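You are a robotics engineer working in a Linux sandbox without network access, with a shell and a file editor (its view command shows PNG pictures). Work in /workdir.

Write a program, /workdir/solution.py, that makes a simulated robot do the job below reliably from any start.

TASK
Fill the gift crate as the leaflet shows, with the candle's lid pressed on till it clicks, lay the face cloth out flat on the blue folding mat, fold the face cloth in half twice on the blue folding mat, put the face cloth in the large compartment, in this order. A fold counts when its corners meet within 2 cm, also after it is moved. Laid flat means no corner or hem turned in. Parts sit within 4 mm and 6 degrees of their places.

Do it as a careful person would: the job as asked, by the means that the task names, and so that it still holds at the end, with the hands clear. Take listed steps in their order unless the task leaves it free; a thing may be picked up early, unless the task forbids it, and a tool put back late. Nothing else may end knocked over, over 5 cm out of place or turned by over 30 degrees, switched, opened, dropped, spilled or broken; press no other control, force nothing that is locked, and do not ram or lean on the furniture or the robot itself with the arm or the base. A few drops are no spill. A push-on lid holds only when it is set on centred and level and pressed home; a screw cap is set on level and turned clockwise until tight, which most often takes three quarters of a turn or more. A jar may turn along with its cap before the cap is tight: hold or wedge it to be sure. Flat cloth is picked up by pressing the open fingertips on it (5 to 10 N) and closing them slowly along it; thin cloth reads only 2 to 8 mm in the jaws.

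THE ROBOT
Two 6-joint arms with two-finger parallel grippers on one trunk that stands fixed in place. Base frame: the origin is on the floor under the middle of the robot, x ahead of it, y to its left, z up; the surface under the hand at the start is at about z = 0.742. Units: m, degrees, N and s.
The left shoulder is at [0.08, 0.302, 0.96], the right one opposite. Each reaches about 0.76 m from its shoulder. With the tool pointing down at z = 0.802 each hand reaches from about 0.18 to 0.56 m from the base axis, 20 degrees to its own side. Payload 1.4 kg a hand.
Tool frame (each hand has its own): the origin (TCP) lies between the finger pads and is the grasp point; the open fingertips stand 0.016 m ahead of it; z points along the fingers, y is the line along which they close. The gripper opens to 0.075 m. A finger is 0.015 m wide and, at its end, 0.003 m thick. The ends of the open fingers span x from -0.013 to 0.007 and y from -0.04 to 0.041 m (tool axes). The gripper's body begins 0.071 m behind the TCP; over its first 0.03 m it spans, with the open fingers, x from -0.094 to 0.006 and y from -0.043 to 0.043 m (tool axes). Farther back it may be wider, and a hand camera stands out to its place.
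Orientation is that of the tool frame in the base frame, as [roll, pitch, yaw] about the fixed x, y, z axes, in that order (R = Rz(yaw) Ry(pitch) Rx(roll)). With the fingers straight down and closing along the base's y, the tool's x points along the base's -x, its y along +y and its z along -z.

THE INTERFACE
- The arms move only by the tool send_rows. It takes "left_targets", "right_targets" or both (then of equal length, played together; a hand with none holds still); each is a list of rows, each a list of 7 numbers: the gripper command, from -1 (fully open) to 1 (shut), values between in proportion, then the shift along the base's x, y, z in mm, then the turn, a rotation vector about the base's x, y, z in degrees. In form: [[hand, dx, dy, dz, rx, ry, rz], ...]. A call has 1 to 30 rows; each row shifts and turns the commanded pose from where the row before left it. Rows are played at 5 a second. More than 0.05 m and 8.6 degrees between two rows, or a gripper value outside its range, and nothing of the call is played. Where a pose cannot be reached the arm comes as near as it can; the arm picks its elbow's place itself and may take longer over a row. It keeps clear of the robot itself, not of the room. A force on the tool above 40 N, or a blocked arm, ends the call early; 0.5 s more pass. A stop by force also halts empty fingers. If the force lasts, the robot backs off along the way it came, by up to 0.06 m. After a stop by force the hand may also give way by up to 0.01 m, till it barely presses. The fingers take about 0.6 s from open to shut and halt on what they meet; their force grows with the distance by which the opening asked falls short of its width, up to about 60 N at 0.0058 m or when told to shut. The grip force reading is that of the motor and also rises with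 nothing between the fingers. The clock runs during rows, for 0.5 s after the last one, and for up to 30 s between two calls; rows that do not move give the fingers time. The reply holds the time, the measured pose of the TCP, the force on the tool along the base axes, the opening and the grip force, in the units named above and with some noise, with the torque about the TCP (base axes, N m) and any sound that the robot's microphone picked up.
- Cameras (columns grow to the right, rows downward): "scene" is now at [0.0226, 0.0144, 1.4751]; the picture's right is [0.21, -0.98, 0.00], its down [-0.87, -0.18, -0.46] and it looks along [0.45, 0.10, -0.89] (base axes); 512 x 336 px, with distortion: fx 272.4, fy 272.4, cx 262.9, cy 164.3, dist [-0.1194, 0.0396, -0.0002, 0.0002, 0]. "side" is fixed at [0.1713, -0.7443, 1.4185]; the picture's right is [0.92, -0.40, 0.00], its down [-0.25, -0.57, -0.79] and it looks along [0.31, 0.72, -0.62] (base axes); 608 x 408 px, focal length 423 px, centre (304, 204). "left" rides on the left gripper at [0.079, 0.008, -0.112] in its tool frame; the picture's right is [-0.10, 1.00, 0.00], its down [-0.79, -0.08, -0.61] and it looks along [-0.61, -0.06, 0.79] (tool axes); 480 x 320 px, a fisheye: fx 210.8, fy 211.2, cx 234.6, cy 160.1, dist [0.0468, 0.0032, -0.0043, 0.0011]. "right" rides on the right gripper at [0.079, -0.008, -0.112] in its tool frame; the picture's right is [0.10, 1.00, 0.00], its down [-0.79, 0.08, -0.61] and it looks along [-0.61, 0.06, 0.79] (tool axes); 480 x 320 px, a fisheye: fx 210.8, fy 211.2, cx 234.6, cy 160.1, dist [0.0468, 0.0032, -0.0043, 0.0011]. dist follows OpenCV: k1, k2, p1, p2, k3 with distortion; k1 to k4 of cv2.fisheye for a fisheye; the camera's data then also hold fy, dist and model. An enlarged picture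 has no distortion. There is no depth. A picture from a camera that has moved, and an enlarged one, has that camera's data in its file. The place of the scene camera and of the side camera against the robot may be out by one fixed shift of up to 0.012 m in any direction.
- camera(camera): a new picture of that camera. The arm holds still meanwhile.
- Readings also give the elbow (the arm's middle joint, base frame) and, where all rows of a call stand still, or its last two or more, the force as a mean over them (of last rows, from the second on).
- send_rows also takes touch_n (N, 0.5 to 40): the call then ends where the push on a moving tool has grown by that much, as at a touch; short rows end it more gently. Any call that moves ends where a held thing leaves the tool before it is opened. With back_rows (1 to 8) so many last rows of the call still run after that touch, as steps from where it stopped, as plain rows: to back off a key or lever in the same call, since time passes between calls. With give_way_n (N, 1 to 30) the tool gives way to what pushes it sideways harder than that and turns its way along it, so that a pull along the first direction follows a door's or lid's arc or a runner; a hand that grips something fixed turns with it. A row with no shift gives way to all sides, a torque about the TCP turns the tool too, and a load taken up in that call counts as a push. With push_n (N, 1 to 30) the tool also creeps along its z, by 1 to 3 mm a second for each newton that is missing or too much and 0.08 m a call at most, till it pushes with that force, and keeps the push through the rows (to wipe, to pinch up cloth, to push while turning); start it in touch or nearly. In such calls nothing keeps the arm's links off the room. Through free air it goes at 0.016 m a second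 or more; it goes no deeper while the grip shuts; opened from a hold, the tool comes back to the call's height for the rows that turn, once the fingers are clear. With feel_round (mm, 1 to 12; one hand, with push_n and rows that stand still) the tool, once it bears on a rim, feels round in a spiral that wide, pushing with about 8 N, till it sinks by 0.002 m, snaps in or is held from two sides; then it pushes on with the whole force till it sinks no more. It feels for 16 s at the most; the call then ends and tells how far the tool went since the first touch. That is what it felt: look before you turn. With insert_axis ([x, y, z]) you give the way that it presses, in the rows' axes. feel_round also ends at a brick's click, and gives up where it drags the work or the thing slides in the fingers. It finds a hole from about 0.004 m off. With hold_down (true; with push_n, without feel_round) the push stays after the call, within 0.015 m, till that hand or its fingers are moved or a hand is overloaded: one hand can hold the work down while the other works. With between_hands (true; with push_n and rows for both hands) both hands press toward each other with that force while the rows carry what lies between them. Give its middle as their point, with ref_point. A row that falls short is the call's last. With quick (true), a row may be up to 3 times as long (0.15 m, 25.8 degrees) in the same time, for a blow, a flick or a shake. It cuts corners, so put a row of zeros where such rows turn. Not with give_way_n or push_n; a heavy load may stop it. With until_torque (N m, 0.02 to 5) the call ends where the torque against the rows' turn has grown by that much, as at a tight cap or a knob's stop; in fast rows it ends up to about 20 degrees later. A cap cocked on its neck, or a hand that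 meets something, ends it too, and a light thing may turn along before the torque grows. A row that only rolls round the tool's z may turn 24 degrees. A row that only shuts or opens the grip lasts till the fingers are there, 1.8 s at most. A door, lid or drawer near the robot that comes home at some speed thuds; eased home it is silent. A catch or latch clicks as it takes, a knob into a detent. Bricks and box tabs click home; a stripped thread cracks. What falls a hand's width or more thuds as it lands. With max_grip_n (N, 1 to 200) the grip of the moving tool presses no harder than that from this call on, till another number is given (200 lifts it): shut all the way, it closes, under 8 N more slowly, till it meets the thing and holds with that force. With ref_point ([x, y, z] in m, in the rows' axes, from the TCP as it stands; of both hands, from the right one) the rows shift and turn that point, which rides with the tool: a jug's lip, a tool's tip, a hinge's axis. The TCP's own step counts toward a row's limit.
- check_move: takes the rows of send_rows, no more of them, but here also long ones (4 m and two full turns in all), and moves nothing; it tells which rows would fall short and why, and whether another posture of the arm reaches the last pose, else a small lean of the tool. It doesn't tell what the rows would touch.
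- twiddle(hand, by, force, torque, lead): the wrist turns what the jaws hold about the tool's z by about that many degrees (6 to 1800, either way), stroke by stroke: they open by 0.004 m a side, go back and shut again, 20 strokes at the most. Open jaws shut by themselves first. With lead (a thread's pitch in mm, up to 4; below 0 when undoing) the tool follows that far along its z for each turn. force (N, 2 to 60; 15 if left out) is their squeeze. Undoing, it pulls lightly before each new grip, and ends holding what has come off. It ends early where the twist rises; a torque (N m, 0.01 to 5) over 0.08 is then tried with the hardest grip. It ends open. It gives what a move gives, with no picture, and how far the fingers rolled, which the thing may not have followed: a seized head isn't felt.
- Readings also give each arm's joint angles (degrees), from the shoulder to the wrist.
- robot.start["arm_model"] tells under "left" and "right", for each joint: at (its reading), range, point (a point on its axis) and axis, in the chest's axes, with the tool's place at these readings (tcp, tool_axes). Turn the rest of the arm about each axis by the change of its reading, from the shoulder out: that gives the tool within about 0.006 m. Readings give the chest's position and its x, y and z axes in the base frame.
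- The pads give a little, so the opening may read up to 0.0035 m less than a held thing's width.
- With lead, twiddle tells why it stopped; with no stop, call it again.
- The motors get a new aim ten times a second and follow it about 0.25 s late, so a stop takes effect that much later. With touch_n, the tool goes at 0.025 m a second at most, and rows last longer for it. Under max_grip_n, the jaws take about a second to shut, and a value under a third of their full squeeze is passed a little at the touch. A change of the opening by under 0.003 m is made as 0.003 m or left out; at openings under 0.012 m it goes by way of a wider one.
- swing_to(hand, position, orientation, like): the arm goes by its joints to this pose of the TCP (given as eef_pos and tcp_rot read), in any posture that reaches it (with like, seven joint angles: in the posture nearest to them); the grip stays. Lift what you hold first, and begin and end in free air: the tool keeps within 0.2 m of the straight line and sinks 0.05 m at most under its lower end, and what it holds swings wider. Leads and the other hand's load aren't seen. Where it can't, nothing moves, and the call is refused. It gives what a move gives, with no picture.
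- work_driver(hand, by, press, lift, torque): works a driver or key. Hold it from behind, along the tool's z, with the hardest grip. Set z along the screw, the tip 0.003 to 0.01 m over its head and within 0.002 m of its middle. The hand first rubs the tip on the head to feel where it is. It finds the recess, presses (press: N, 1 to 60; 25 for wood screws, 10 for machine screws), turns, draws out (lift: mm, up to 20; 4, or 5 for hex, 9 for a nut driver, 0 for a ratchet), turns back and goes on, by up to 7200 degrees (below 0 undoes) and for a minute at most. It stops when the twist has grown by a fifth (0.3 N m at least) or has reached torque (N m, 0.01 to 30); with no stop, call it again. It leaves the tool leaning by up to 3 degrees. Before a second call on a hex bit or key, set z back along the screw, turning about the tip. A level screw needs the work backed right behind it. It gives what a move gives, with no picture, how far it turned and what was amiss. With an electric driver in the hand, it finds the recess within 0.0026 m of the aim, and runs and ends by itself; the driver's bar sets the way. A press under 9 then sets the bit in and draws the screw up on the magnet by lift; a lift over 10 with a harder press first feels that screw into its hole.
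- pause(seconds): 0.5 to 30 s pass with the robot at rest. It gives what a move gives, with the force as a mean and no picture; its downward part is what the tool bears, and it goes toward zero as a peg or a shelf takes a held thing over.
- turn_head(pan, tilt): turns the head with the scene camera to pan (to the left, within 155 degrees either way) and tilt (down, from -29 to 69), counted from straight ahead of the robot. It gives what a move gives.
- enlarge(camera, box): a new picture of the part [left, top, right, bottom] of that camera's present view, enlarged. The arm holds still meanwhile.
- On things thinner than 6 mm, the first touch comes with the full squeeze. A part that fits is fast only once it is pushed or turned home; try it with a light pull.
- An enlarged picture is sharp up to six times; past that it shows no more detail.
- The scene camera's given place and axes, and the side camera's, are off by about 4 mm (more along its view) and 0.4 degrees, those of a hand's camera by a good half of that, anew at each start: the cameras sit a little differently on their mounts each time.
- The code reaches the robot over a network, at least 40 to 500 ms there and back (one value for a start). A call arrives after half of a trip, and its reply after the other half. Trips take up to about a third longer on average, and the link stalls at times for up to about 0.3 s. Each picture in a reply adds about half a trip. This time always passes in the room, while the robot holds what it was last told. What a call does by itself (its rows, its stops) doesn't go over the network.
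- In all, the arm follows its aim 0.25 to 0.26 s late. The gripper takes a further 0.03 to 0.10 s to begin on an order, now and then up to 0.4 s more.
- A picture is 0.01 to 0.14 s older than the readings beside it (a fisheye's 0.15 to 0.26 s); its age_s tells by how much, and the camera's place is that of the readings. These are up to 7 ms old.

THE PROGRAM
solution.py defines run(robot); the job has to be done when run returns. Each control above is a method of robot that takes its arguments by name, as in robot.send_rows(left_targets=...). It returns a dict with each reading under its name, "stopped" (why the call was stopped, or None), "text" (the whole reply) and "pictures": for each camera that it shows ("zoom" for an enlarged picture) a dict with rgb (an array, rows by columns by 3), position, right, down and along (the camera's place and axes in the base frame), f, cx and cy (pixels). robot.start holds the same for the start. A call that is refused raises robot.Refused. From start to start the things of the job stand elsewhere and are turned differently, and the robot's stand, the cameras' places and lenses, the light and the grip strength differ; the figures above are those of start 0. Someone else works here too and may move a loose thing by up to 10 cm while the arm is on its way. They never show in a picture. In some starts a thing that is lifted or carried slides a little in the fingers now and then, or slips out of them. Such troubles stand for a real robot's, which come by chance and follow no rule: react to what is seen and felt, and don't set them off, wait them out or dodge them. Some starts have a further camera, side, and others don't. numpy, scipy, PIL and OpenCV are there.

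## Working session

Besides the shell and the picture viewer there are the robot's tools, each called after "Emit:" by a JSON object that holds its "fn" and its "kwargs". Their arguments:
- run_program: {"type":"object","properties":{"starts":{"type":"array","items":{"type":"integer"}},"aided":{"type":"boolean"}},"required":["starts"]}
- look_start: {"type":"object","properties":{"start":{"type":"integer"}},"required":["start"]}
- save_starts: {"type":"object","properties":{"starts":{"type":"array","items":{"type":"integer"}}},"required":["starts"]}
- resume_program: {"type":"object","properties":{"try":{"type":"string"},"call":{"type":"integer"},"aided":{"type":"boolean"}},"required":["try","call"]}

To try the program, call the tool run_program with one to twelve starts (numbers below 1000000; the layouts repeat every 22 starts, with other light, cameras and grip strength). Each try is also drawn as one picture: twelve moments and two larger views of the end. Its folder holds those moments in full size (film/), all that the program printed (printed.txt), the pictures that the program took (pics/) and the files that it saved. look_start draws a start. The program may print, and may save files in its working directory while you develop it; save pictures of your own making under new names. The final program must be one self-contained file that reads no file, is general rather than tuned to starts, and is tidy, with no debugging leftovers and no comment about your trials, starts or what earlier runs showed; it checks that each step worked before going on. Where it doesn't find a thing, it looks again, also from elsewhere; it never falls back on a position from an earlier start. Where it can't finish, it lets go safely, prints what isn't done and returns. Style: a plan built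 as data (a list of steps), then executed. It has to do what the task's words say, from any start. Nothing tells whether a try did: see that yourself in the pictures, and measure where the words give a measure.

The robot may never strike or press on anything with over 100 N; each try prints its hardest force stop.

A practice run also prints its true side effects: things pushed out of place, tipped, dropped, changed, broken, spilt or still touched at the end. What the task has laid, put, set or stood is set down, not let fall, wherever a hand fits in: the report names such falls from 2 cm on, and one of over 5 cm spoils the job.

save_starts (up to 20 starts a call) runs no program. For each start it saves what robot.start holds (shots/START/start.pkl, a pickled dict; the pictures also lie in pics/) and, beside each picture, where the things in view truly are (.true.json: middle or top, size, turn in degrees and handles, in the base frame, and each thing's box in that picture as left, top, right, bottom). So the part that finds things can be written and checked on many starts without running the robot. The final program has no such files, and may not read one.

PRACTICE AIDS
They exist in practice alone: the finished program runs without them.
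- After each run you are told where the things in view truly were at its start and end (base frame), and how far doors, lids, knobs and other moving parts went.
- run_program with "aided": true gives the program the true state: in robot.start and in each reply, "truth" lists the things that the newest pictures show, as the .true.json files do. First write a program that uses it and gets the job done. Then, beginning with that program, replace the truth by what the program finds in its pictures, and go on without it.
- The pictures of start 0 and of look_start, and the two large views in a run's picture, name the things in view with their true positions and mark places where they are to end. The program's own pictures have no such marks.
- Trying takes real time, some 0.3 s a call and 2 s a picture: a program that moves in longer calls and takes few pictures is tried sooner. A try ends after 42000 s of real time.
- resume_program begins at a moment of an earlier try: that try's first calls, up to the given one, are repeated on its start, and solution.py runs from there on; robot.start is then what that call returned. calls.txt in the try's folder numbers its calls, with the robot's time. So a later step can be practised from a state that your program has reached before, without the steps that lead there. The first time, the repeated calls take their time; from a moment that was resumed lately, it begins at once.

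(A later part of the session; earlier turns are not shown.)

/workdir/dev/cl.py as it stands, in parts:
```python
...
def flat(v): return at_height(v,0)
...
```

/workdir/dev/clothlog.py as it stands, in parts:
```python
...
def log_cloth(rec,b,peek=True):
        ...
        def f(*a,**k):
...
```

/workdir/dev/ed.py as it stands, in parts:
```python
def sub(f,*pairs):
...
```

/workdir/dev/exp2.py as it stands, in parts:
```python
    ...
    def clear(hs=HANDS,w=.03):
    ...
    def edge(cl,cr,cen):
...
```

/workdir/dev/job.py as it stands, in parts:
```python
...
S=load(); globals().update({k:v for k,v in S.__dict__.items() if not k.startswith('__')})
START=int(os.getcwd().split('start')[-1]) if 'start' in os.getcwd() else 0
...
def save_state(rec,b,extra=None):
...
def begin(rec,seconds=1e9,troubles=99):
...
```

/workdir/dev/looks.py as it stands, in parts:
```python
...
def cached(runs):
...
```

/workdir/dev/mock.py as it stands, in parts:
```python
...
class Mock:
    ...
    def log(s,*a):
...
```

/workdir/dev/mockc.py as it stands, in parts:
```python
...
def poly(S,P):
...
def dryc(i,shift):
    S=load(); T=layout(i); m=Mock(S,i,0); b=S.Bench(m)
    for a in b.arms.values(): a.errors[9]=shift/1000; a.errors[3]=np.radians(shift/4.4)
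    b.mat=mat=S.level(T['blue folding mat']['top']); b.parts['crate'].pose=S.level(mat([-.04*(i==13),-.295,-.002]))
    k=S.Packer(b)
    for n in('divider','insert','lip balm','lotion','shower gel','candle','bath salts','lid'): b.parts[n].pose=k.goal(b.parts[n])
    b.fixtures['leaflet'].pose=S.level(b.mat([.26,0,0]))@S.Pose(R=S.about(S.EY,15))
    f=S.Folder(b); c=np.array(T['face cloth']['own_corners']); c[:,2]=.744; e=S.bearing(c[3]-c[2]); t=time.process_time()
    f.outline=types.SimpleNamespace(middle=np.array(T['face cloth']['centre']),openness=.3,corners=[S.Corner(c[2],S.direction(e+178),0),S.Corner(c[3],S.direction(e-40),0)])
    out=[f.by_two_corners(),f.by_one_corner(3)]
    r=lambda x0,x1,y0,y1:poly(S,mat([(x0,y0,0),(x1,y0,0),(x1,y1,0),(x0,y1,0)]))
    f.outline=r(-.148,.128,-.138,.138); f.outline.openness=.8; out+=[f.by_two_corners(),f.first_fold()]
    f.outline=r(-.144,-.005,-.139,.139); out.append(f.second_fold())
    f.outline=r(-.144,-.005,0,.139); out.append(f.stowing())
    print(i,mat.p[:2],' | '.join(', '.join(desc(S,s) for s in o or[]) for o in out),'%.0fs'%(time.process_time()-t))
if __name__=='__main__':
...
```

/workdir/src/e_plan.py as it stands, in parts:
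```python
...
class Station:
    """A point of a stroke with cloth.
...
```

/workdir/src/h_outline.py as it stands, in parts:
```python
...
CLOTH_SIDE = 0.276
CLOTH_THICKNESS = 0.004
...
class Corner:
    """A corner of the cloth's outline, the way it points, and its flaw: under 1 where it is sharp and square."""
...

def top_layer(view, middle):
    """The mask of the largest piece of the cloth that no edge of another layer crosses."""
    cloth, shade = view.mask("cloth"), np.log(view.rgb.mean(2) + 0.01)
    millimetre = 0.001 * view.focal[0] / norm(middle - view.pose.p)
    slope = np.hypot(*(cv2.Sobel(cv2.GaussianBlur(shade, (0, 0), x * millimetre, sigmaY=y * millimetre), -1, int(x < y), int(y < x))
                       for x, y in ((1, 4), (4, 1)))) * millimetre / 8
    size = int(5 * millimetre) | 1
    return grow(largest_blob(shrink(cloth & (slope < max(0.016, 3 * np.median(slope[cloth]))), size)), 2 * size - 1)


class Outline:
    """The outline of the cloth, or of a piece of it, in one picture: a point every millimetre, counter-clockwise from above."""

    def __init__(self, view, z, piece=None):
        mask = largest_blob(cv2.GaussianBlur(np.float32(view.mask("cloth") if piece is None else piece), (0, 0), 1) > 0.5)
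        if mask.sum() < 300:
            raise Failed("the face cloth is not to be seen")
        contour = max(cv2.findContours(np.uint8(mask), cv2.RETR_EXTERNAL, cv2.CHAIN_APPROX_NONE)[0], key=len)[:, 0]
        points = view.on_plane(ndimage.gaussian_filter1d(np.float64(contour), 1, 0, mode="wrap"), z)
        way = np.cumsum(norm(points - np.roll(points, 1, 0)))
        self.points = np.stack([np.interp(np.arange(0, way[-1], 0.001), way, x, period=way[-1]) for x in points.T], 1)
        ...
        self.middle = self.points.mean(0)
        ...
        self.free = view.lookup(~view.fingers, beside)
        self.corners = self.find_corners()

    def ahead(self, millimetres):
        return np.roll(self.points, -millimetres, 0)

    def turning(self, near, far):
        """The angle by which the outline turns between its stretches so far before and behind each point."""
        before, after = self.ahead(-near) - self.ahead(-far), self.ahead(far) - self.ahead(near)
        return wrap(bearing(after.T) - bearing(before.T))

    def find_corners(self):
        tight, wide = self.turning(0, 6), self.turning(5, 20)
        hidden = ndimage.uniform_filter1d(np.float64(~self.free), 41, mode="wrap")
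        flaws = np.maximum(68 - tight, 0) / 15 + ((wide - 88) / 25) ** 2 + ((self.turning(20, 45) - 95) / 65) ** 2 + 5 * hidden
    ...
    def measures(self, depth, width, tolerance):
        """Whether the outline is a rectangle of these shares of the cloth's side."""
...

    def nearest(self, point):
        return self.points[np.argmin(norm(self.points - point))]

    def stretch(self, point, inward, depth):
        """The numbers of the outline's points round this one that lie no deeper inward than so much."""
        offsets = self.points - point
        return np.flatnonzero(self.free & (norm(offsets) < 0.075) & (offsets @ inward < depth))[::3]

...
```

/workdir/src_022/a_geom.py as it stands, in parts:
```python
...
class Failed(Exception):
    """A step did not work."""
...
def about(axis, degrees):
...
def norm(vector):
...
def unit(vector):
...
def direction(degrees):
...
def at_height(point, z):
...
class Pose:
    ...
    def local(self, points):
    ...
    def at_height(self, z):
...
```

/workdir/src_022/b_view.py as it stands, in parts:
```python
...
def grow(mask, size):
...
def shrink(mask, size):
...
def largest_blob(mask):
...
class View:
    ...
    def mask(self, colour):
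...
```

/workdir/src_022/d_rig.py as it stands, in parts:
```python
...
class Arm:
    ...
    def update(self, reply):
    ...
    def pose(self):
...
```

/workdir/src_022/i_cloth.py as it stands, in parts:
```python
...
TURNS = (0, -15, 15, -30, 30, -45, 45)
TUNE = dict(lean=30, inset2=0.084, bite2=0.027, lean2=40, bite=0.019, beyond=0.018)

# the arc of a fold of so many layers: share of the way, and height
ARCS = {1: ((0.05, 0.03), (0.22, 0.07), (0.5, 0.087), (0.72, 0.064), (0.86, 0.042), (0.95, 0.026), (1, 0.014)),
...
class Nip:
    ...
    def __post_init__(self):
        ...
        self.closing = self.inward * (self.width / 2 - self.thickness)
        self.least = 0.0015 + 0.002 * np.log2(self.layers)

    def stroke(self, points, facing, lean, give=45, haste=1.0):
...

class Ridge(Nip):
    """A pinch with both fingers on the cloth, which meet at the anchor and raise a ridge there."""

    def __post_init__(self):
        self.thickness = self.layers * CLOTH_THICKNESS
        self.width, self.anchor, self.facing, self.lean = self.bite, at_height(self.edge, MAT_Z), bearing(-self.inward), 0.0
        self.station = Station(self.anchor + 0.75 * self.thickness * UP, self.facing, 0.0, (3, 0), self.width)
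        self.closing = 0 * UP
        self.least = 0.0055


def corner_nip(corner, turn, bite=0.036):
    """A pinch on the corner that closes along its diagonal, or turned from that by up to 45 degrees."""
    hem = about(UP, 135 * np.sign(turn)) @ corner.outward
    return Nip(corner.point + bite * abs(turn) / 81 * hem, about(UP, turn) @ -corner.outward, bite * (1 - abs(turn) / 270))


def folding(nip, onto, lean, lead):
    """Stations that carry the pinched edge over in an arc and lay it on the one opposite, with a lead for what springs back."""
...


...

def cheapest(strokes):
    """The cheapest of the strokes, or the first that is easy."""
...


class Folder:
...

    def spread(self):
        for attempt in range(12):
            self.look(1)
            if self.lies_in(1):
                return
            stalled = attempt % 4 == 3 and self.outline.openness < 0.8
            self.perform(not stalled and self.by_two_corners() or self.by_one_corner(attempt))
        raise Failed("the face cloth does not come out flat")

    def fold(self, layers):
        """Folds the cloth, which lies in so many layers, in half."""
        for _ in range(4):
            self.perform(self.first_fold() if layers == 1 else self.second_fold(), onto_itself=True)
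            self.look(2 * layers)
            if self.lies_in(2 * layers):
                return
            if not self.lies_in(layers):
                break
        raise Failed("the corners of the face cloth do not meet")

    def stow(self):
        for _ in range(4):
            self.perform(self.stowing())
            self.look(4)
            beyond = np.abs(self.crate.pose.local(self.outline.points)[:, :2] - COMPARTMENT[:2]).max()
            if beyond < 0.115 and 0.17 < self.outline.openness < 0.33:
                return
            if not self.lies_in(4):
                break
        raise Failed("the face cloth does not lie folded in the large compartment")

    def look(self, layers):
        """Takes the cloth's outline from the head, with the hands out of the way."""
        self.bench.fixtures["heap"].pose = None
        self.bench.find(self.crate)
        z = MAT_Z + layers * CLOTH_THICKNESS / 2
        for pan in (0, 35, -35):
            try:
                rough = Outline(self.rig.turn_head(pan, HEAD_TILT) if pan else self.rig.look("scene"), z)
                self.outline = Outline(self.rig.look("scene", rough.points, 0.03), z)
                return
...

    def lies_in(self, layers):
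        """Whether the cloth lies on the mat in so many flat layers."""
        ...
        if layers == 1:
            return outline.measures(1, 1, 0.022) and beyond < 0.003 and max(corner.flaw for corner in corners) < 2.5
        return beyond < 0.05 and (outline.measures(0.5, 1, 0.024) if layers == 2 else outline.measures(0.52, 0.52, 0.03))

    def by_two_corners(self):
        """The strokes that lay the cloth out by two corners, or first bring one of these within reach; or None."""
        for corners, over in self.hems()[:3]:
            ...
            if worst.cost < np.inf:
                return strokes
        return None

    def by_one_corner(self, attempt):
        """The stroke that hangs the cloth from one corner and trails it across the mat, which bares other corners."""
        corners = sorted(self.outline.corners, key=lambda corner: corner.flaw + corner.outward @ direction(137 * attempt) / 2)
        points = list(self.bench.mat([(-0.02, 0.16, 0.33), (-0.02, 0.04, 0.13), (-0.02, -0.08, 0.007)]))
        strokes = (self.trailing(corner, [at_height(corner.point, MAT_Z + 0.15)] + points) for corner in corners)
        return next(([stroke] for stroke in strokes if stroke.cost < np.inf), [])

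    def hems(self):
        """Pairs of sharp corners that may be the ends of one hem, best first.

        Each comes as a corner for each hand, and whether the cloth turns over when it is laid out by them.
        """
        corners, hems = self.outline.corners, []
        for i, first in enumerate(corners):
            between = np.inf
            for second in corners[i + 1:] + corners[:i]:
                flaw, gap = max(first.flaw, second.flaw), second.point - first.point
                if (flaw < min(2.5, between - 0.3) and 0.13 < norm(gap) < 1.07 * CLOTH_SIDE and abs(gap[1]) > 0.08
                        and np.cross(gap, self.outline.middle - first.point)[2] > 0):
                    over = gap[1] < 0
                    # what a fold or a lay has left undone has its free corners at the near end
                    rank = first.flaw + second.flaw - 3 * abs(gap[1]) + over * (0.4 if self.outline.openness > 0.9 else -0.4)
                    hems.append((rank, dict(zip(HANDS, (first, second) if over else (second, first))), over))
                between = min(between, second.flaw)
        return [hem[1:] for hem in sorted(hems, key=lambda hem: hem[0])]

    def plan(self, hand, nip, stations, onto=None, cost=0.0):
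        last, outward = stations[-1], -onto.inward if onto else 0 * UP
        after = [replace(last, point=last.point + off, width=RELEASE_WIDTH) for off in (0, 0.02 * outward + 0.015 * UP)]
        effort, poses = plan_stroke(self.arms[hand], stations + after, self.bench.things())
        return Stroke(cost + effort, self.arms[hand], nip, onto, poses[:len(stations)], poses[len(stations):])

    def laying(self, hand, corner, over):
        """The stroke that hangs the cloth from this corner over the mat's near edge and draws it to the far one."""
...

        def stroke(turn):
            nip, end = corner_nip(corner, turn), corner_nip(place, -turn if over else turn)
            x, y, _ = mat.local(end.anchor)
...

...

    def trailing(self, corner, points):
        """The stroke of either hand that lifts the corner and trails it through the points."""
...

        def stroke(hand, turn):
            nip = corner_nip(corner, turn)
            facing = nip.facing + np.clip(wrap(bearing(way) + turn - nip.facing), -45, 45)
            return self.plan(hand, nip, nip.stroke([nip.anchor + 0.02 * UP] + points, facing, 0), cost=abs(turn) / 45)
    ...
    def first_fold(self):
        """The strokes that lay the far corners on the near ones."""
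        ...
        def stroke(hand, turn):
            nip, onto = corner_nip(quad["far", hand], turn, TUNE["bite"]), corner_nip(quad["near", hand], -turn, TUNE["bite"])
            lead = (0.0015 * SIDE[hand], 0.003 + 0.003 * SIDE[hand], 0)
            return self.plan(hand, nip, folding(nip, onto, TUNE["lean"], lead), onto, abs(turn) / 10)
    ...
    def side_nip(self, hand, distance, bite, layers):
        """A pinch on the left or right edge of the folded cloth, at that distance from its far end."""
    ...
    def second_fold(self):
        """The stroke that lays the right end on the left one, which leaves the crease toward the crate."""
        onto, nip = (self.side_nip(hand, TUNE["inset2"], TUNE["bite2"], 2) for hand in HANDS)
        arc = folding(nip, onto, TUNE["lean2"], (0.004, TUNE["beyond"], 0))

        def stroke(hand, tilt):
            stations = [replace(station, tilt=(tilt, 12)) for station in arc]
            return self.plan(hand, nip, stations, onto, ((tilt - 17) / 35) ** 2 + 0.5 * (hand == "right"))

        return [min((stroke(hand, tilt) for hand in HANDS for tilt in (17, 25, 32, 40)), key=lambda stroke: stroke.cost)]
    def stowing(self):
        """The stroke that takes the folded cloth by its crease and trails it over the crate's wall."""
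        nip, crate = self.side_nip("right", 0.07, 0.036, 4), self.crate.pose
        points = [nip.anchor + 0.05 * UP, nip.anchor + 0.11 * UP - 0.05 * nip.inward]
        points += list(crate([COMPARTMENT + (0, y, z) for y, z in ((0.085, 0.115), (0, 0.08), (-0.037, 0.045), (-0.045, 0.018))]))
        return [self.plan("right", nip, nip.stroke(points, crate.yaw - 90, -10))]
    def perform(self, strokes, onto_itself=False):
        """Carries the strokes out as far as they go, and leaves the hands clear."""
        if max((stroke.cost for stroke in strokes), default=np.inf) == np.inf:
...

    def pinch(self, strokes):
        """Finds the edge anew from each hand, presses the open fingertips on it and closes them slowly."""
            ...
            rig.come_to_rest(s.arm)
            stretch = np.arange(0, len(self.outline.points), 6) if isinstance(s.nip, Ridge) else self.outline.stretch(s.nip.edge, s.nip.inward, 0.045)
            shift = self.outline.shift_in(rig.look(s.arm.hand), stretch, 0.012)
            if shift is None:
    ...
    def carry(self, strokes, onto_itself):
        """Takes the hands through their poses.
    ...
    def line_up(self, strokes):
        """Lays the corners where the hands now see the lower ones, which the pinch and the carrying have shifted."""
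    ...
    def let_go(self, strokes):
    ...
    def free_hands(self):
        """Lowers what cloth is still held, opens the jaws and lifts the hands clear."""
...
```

```bash
cd /workdir/dev; python - <<'E'
from ed import sub
sub('src/h_outline.py',
('def top_layer(view, middle):','class Outline:'),'',
'''        self.corners = self.find_corners()
''','''        self.corners = self.find_corners()
        self.view = view

    def top(self):
        """The outline of the top layer: the largest piece of the cloth that no edge crosses."""
        view = self.view
        cloth, shade = view.mask("cloth"), np.log(view.rgb.mean(2) + 0.01)
        millimetre = 0.001 * view.focal[0] / norm(self.middle - view.pose.p)
        across, down = (cv2.GaussianBlur(shade, (0, 0), x * millimetre, sigmaY=y * millimetre) for x, y in ((1, 4), (4, 1)))
        slope, size = millimetre * np.hypot(np.gradient(across, axis=1), np.gradient(down, axis=0)), int(5 * millimetre) | 1
        piece = grow(largest_blob(shrink(cloth & (slope < max(0.016, 3 * np.median(slope[cloth]))), size)), 2 * size - 1)
        return Outline(view, MAT_Z + CLOTH_THICKNESS / max(0.25, self.openness), piece)
''',
'''    def nearest(self, point):''','''    def fold_error(self, layers):
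        """How far apart the corners of a fold are, by where the top layer's lie and how far they are from its crease."""
        whole, top = ({key: corner.point for key, corner in outline.quad().items()} for outline in (self, self.top()))
        hems = [(("near", hand), ("far", hand)) for hand in HANDS] if layers == 2 else [(("near", "left"), ("near", "right"))]
        errors = [norm((top[key] - whole[key])[:2]) - 0.001 * layers for key in top]
        for free, creased in hems:
            hem = top[free] - top[creased]
            along = 0.8 * (2 * norm(hem) + 0.005 * layers - CLOTH_SIDE)
            errors.append(np.hypot(along, (top[free] - whole[free]) @ np.cross(unit(hem), UP)))
        return max(errors)

    def outermost(self, way):
        """The tip of the outline that lies farthest that way."""
        return Corner(self.points[np.argmax(self.points @ way)], way, 0)

    def longest_way(self):
        """The direction, toward the left, in which the outline is longest, and that length."""
        return max(((way, np.ptp(self.points @ way)) for way in map(direction, range(0, 180, 5))), key=lambda pair: pair[1])

    def nearest(self, point):''',
'offsets = self.points - point\n','offsets = self.points - self.nearest(point)\n')
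sub('src/i_cloth.py',
'bite=0.019, beyond=0.018)','bite=0.019, beyond=0.005, beyond_right=-0.006, stow_bite=0.036, ridge=0.038)',
'''        self.least = 0.0015 + 0.002 * np.log2(self.layers)
''','''        self.least = max(0.001, 0.001 * self.layers - 0.0005)
''',
('class Ridge(Nip):','def folding('),'''class Ridge(Nip):
    """A pinch with both fingers on the top layer, which meet at the anchor and raise a ridge in that layer alone."""

    def __post_init__(self):
        super().__post_init__()
        self.width, self.lean, self.closing = TUNE["ridge"], 0.0, 0 * UP
        self.anchor = at_height(self.anchor, self.edge[2] - CLOTH_THICKNESS / 2)
        self.station = Station(self.anchor, self.facing, 0.0, (9, 0), self.width)


def corner_nip(corner, turn, bite=0.036, kind=Nip):
    """A pinch on the corner that closes along its diagonal, or turned from that by up to 45 degrees."""
    hem = about(UP, 135 * np.sign(turn)) @ corner.outward
    return kind(corner.point + bite * abs(turn) / 81 * hem, about(UP, turn) @ -corner.outward, bite * (1 - abs(turn) / 270))


''',
('    def spread(self):','    def look(self, layers):'),'''    def spread(self):
        self.look(1)
        if self.lies_in(2):
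            self.rework(self.by_top_corners())
        for _ in range(4):
            if self.lay_out():
                return
            self.shake_out()
        raise Failed("the face cloth does not come out flat")

    def lay_out(self):
        """Lays the cloth out by the ends of a hem for as long as that opens it; returns whether it has come out flat."""
        for _ in range(6):
            if self.lies_in(1):
                return True
            strokes = [] if self.is_stowed() or self.lies_in(4) else self.by_two_corners()
            if not feasible(strokes) or self.rework(strokes) and len(strokes) == 2 and self.outline.openness < 0.6:
                break
        return self.lies_in(1)

    def shake_out(self):
        """Opens a cloth that shows no hem.

        Trailed by a corner, it ends in the opposite one. Laid down by these two, it makes a triangle with the others at its tip.
        """
        for kind in (Ridge, Nip, Nip):
            if self.outline.longest_way()[1] < 1.2 * CLOTH_SIDE:
                self.rework(self.by_one_corner(kind))
        if self.outline.longest_way()[1] > 1.1 * CLOTH_SIDE and self.rework(self.by_diagonal()):
            self.rework(self.by_tip())

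    def rework(self, strokes):
        """Carries the strokes out if there is a way, and looks again; returns whether they went through."""
        done = feasible(strokes) and self.perform(strokes)
        self.look(1)
        return done

    def fold(self, layers):
        """Folds the cloth, which lies in so many layers, in half."""
        for _ in range(4):
            self.perform(self.first_fold() if layers == 1 else self.second_fold(), onto_itself=True)
            self.look(2 * layers)
            if self.lies_in(2 * layers) and self.outline.fold_error(2 * layers) < FOLD_ERRORS[2 * layers]:
                return
            if not self.lies_in(layers):
                break
        raise Failed("the corners of the face cloth do not meet")

    def stow(self):
        for _ in range(4):
            self.perform(self.stowing())
            self.look(4)
            if self.is_stowed() and self.outline.fold_error(4) < 0.027:
                return
            if not self.lies_in(4):
                break
        raise Failed("the face cloth does not lie folded in the large compartment")

''',
'''# the arc of a fold''','''FOLD_ERRORS = {2: 0.016, 4: 0.021}

# the arc of a fold''',
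'''def cheapest(strokes):''','''def feasible(strokes):
    return max((stroke.cost for stroke in strokes), default=np.inf) < np.inf


def cheapest(strokes):''',
'''            return outline.measures(1, 1, 0.022) and beyond < 0.003 and max(corner.flaw for corner in corners) < 2.5
''','''            return (outline.measures(1, 1, 0.022) and beyond < 0.003 and max(corner.flaw for corner in corners) < 2.5
                    and outline.top().openness > outline.openness - 0.06)
''',
'''    def by_two_corners(self):
        """The strokes that lay the cloth out by two corners, or first bring one of these within reach; or None."""''',
'''    def is_stowed(self):
        beyond = np.abs(self.crate.pose.local(self.outline.points)[:, :2] - COMPARTMENT[:2]).max()
        return beyond < 0.115 and 0.17 < self.outline.openness < 0.33

    def by_two_corners(self):
        """The strokes that lay the cloth out by two corners, or first bring one of these within reach."""''',
('''                return strokes
        return None
''','    def hems(self):'),'''                return strokes
        return []

    def by_top_corners(self):
        """The strokes that undo the first fold."""
        quad = self.outline.top().quad()
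        return [self.laying(hand, quad["near", hand], True, Ridge) for hand in HANDS]

    def by_one_corner(self, kind):
        """The stroke that hangs the cloth from one corner and trails it from the left toward the crate, as far as it can."""
        outline, y = self.outline.top() if kind is Ridge else self.outline, self.bench.mat.p[1]
        corners = sorted(outline.corners, key=lambda corner: min(corner.flaw, 4) - 20 * corner.point @ direction(115))
        ways = ([np.array([0.33, first + share * (last - first), MAT_Z + z]) for share, z in ((0, 0.37), (0.55, 0.13), (1, 0.007))]
                for first, last in ((y / 2 + 0.33, y / 2 - 0.09), (y + 0.02, y - 0.08)))
        strokes = (self.trailing(corner, [at_height(corner.point, MAT_Z + 0.15)] + way, kind) for way in ways for corner in corners[:2])
        return next(([stroke] for stroke in strokes if stroke.cost < np.inf), [])

    def by_diagonal(self):
        """The strokes that lift the cloth by its two ends and lay it down toward the robot."""
        way, length = self.outline.longest_way()

        def stroke(hand, turn):
            side = SIDE[hand]
            nip, y = corner_nip(self.outline.outermost(side * way), turn), self.bench.mat.p[1] + 0.05 + side * (length / 2 - 0.036)
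            lay = [np.array([x, y, MAT_Z + z]) for x, z in ((0.46, 0.22), (0.41, 0.13), (0.32, 0.035), (0.29, 0.011))]
            return self.plan(hand, nip, nip.stroke([nip.anchor + 0.04 * UP] + lay, 90 * side + turn, 0), cost=abs(turn) / 30)

        return [cheapest(stroke(hand, turn) for turn in TURNS) for hand in HANDS]

    def by_tip(self):
        """The strokes that lay the triangle out by the upper corner at its tip and by its right end."""
        return [self.laying("left", self.outline.top().outermost(EX), False, Ridge),
                self.laying("right", self.outline.outermost(-EY), False)]

''',
'def laying(self, hand, corner, over):','def laying(self, hand, corner, over, kind=Nip):',
'nip, end = corner_nip(corner, turn), corner_nip(place','nip, end = corner_nip(corner, turn, kind=kind), corner_nip(place',
'def trailing(self, corner, points):','def trailing(self, corner, points, kind=Nip):',
'            nip = corner_nip(corner, turn)\n','            nip = corner_nip(corner, turn, kind=kind)\n',
'lead = (0.0015 * SIDE[hand], 0.003 + 0.003 * SIDE[hand], 0)','lead = (-0.006 - 0.001 * SIDE[hand], 0.002 * SIDE[hand], 0)',
'''        arc = folding(nip, onto, TUNE["lean2"], (0.004, TUNE["beyond"], 0))

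        def stroke(hand, tilt):
''','''
        def stroke(hand, tilt):
            arc = folding(nip, onto, TUNE["lean2"], (0.004, TUNE["beyond"], 0) if hand == "left" else (-0.006, TUNE["beyond_right"], 0))
''',
'self.side_nip("right", 0.07, 0.036, 4)','self.side_nip("right", 0.07, TUNE["stow_bite"], 4)',
'''[COMPARTMENT + (0, y, z) for y, z in ((0.085, 0.115), (0, 0.08), (-0.037, 0.045), (-0.045, 0.018))]''',
'''[COMPARTMENT + (0, y + nip.bite, z) for y, z in ((0.045, 0.115), (-0.045, 0.08), (-0.084, 0.045), (-0.092, 0.018))]''',
('''        """Carries the strokes out as far as they go, and leaves the hands clear."""''','    def pinch('),
'''        """Carries the strokes out as far as they go and leaves the hands clear; returns whether they went through."""
        if not feasible(strokes):
            raise Failed("there is no way to take the face cloth as it lies")
        try:
            self.pinch(strokes)
            self.carry(strokes, onto_itself)
            if onto_itself:
                self.line_up(strokes)
            self.let_go(strokes)
            return True
        except Failed as failure:
            print(f"face cloth: {failure}")
            return False
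        finally:
            self.free_hands()

''',
'''            stretch = np.arange(0, len(self.outline.points), 6) if isinstance(s.nip, Ridge) else self.outline.stretch(s.nip.edge, s.nip.inward, 0.045)
''','''            stretch = self.outline.stretch(s.nip.edge, s.nip.inward, 0.045)
''')
sub('dev/mockc.py',"    print(i,mat.p[:2],",'''    if os.environ.get('REC'):
        out=out[-1:]; S.Outline.top=lambda o:o
        def lay(o,z): o.points[:,2]=z; o.corners=o.find_corners(); f.outline=o
        lay(r(-.144,-.005,-.139,.139),.75); out.append(f.by_top_corners())
        lay(r(-.144,-.005,0,.139),.758); out.append(f.by_one_corner(S.Ridge))
        lay(r(-.105-.04*(i==13),.035-.04*(i==13),-.365,-.225),.761); out.append(f.by_one_corner(S.Ridge))
        print([(s.nip.edge-mat.p).round(2)[:2].tolist()+[round(s.poses[3].p[1],2)] for o in out[-2:] for s in o])
        y=mat.p[1]/2-.126; f.outline=poly(S,[np.array(p) for p in((.33,y,0),(.40,y+.26,0),(.33,y+.385,0),(.26,y+.26,0))]); out.append(f.by_diagonal())
        y=mat.p[1]+.05; lay(poly(S,[np.array(p) for p in((.29,y-.195,0),(.485,y,0),(.29,y+.195,0))]),.75); out.append(f.by_tip())
    print(i,mat.p[:2],''')
E
REC=1 python mockc.py 0 0 1 5 7 8 10 12 13 15 16 2>&1 | tail -24
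```

```text
  File "/workdir/dev/mockc.py", line 19, in dryc
    out=[f.by_two_corners(),f.by_one_corner(3)]
                            ~~~~~~~~~~~~~~~^^^
  File "/workdir/src/i_cloth.py", line 224, in by_one_corner
    return next(([stroke] for stroke in strokes if stroke.cost < np.inf), [])
  File "/workdir/src/i_cloth.py", line 224, in <genexpr>
    return next(([stroke] for stroke in strokes if stroke.cost < np.inf), [])
                                        ^^^^^^^
  File "/workdir/src/i_cloth.py", line 223, in <genexpr>
    strokes = (self.trailing(corner, [at_height(corner.point, MAT_Z + 0.15)] + way, kind) for way in ways for corner in corners[:2])
               ~~~~~~~~~~~~~^^^^^^^^^^^^^^^^^^^^^^^^^^^^^^^^^^^^^^^^^^^^^^^^^^^^^^^^^^^^^
  File "/workdir/src/i_cloth.py", line 292, in trailing
    return cheapest(stroke(hand, turn) for turn in TURNS for hand in HANDS)
  File "/workdir/src/i_cloth.py", line 93, in cheapest
    for stroke in strokes:
                  ^^^^^^^
  File "/workdir/src/i_cloth.py", line 292, in <genexpr>
    return cheapest(stroke(hand, turn) for turn in TURNS for hand in HANDS)
                    ~~~~~~^^^^^^^^^^^^
  File "/workdir/src/i_cloth.py", line 288, in stroke
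    nip = corner_nip(corner, turn, kind=kind)
  File "/workdir/src/i_cloth.py", line 60, in corner_nip
    return kind(corner.point + bite * abs(turn) / 81 * hem, about(UP, turn) @ -corner.outward, bite * (1 - abs(turn) / 270))
TypeError: 'int' object is not callable
```

```bash
cd /workdir/dev; sed -i 's/f.by_one_corner(3)/f.by_one_corner(S.Nip)/' mockc.py; REC=1 python mockc.py 0 0 1 5 7 8 10 12 13 15 16 2>&1 | tail -24
```

```text
[[-0.14, 0.13, np.float64(0.36)], [-0.1, -0.22, np.float64(0.36)]]
0 [0.38  0.065] r 0.6 -90/-17/2>-90/-10/10 | l 1.0 143/0/17>-125/29/25, r 0.9 -143/0/25>135/14/25 | l 1.7 159/0/10>-154/0/17 | l 1.6 143/0/25>-170/-14/17 | l 0.5 90/-5/10>90/0/2, r 1.2 -99/-5/25>-90/0/2 | l 0.6 6/0/17>55/0/25, r 0.5 -90/-5/2>-45/0/25 16s
[[-0.14, 0.14, np.float64(0.29)], [-0.1, -0.22, np.float64(0.28)]]
1 [ 0.48  -0.085] r 0.4 -90/-17/17>-95/-9/17 | l 1.1 140/0/2>-135/14/40, r 1.6 -143/0/2>125/14/32 | l 1.4 141/0/2>180/-14/17 | r 2.4 129/0/17>180/-14/25 | l 0.5 90/-5/10>90/0/2, r 0.5 -90/-5/10>-90/0/2 | l 0.6 6/0/25>45/0/40, r 0.8 -84/-5/2>-45/0/25 12s
[[-0.14, 0.14, np.float64(0.29)], [-0.1, -0.22, np.float64(0.28)]]
5 [ 0.38  -0.085] r 0.6 -87/-17/2>-92/-10/10 | l 0.6 143/0/25>-135/29/32, r 1.3 -143/0/17>125/14/17 | l 1.4 144/0/25>-179/-14/17 | r 2.6 132/0/10>180/-14/25 | l 0.5 90/-5/10>90/0/2, r 0.5 -90/-5/10>-90/0/2 | l 0.4 6/0/25>45/0/25, r 0.6 -90/-5/2>-45/0/25 16s
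[[-0.14, 0.14, np.float64(0.31)], [-0.1, -0.23, np.float64(0.3)]]
7 [ 0.48  -0.035] r 0.4 -90/-17/17>-92/-10/17 | l 1.0 143/0/2>-125/29/40, r 1.5 -143/0/2>125/14/32 | l 1.5 144/0/2>-170/-14/17 | r 3.1 147/0/17>-165/-14/25 | l 0.5 90/-5/10>90/0/2, r 0.5 -90/-5/10>-90/0/2 | l 0.5 3/0/17>45/0/32, r 0.7 -84/-5/2>-45/0/25 14s
[[-0.14, 0.14, np.float64(0.36)], [-0.1, -0.24, np.float64(0.36)]]
8 [0.43  0.065] r 0.5 -87/-17/17>-90/-10/17 | l 1.2 143/0/2>-125/14/25, r 1.1 -140/0/2>125/14/25 | l 1.6 144/0/2>-169/-14/17 | l 1.8 174/0/25>-140/0/25 | l 0.5 90/-5/10>90/0/2, r 1.2 -99/-5/25>-90/0/2 | l 0.6 6/0/17>55/0/25, r 0.6 -87/-5/2>-45/0/32 14s
[[-0.14, 0.14, np.float64(0.31)], [-0.1, -0.22, np.float64(0.3)]]
10 [ 0.48  -0.035] r 0.4 -90/-17/17>-92/-10/17 | l 1.0 143/0/2>-125/29/40, r 1.5 -143/0/2>125/14/32 | l 1.5 144/0/2>-170/-14/17 | r 2.8 129/0/17>180/-14/25 | l 0.5 90/-5/10>90/0/2, r 0.5 -90/-5/10>-90/0/2 | l 0.5 3/0/17>45/0/32, r 0.7 -84/-5/2>-45/0/25 15s
[[-0.14, 0.14, np.float64(0.31)], [-0.1, -0.22, np.float64(0.3)]]
12 [ 0.43  -0.035] r 0.4 -90/-17/17>-92/-10/17 | l 0.8 140/0/2>-125/29/32, r 1.3 -143/0/2>125/14/25 | l 1.5 141/0/2>-169/-14/17 | r 2.8 129/0/17>-179/-14/25 | l 0.5 90/-5/10>90/0/2, r 0.5 -90/-5/10>-90/0/2 | l 0.4 3/0/17>45/0/32, r 0.6 -87/-5/2>-45/0/25 16s
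[[-0.14, 0.14, np.float64(0.29)], [-0.15, -0.22, np.float64(0.28)]]
13 [ 0.53  -0.085] r 0.5 -90/-17/24>-97/-10/25 | l 1.2 143/0/2>-125/29/47, r 1.9 -143/0/2>125/0/32 | l 1.5 144/0/2>180/-14/17 | r 2.4 129/0/17>180/-14/25 | l 0.5 90/-5/10>90/0/2, r 0.5 -90/-5/10>-90/0/2 | l 0.8 6/0/25>45/0/47, r 0.9 -87/-5/2>-55/0/32 13s
[[-0.14, 0.14, np.float64(0.36)], [-0.1, -0.24, np.float64(0.36)]]
15 [0.43  0.065] r 0.5 -87/-17/17>-90/-10/17 | l 1.2 143/0/2>-125/14/25, r 1.1 -140/0/2>125/14/25 | l 1.6 144/0/2>-169/-14/17 | l 1.8 174/0/25>-140/0/25 | l 0.5 90/-5/10>90/0/2, r 1.2 -99/-5/25>-90/0/2 | l 0.6 6/0/17>55/0/25, r 0.6 -87/-5/2>-45/0/32 13s
[[-0.14, 0.14, np.float64(0.29)], [-0.1, -0.22, np.float64(0.28)]]
16 [ 0.48  -0.085] r 0.4 -90/-17/17>-95/-9/17 | l 1.1 140/0/2>-135/14/40, r 1.6 -143/0/2>125/14/32 | l 1.4 141/0/2>180/-14/17 | r 2.4 129/0/17>180/-14/25 | l 0.5 90/-5/10>90/0/2, r 0.5 -90/-5/10>-90/0/2 | l 0.6 6/0/25>45/0/40, r 0.8 -84/-5/2>-45/0/25 13s
```

```bash
cd /workdir/dev; cat > x.py <<'E'
from clothlog import *
VAR={286+i:dict(stow_bite=.027) for i in(5,16,7,15,17,8)}
def whole(rec,seconds=900,troubles=9,keep=None):
    b=begin(rec,seconds,troubles); say=log_cloth(rec,b); B=S.Bench; w=rec.wrap
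    for n in('spread','fold','stow'): w(S.Folder,n,pre=lambda f,*a,n=n:(rec.log(n.upper(),*a),save_state(rec,b)))
    for n in('by_two_corners','by_top_corners','by_one_corner','by_diagonal','by_tip'): w(S.Folder,n,pre=lambda f,*a,n=n:rec.log(' ',n,*[k.__name__ for k in a],'len %.0f'%(1000*f.outline.longest_way()[1])))
    w(S.Outline,'fold_error',post=lambda r,*a:rec.log('  fold_error %.1f'%(1000*r)))
    w(S.Packer,'pack',pre=lambda k,n:save_state(rec,b))
    def once(r): S.Bench=B; return b
    if keep:
        mp=S.make_plan; S.make_plan=lambda *a:[mp(*a)[i] for i in keep]
    S.Bench=once; S.run(rec)
CLOTH=(0,1,11,12,13,14)
@trial
def run(rec):
    v=VAR.get(START,{}); S.TUNE.update(v); rec.log('VAR',v); L=START%22
    whole(rec,300,7,(0,1,11,12,11,12,13,14) if L in(12,17,18) else (0,1,11,12,13,11,12,13,14) if L in(10,15) else CLOTH+CLOTH[2:])
E
python - <<'E'
from looks import *
import time
for L in cached(['021','022']):
    n={'SP':1,'FO1':2}.get(L['step'],4); o=Outline(view(L),MAT_Z+.002*n); c=L['c'][:,:2]
    if n==1: order=[np.argmax(c[:,:2]@u) for u in((-1,1),(-1,-1),(1,-1),(1,1))]; o.top(); continue
    A,B,C,D=c[order]; t=time.process_time()
    if n==2 or o.openness<.4: print(L['step'][-1],'%d/%d'%(max(norm(D-A),norm(C-B)) if n==2 else norm(c[:,None]-c).max(),1000*o.fold_error(n)),end='; ')
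print(time.process_time()-t)
E
cp -r ../src ../src_023
```

```text
1 5/5; 2 26/22; 1 7/5; 2 23/16; T 25/21; 1 5/7; 2 150/149; 1 7/6; 1 21/13; 2 32/30; T 38/31; 1 7/5; 2 18/14; T 23/18; 1 56/126; 2 188/140; 1 7/5; 2 22/22; T 25/18; 1 10/8; 2 39/25; T 34/19; 1 8/6; 2 26/21; T 28/15; 1 4/6; 2 32/27; T 31/28; 1 9/10; 2 20/12; T 16/6; 1 11/13; 1 8/14; 2 35/24; T 50/28; 1 9/10; 2 32/19; T 31/16; 1 12/14; 2 41/18; T 50/23; 1 6/10; 2 22/13; 0.010446309999999848
```

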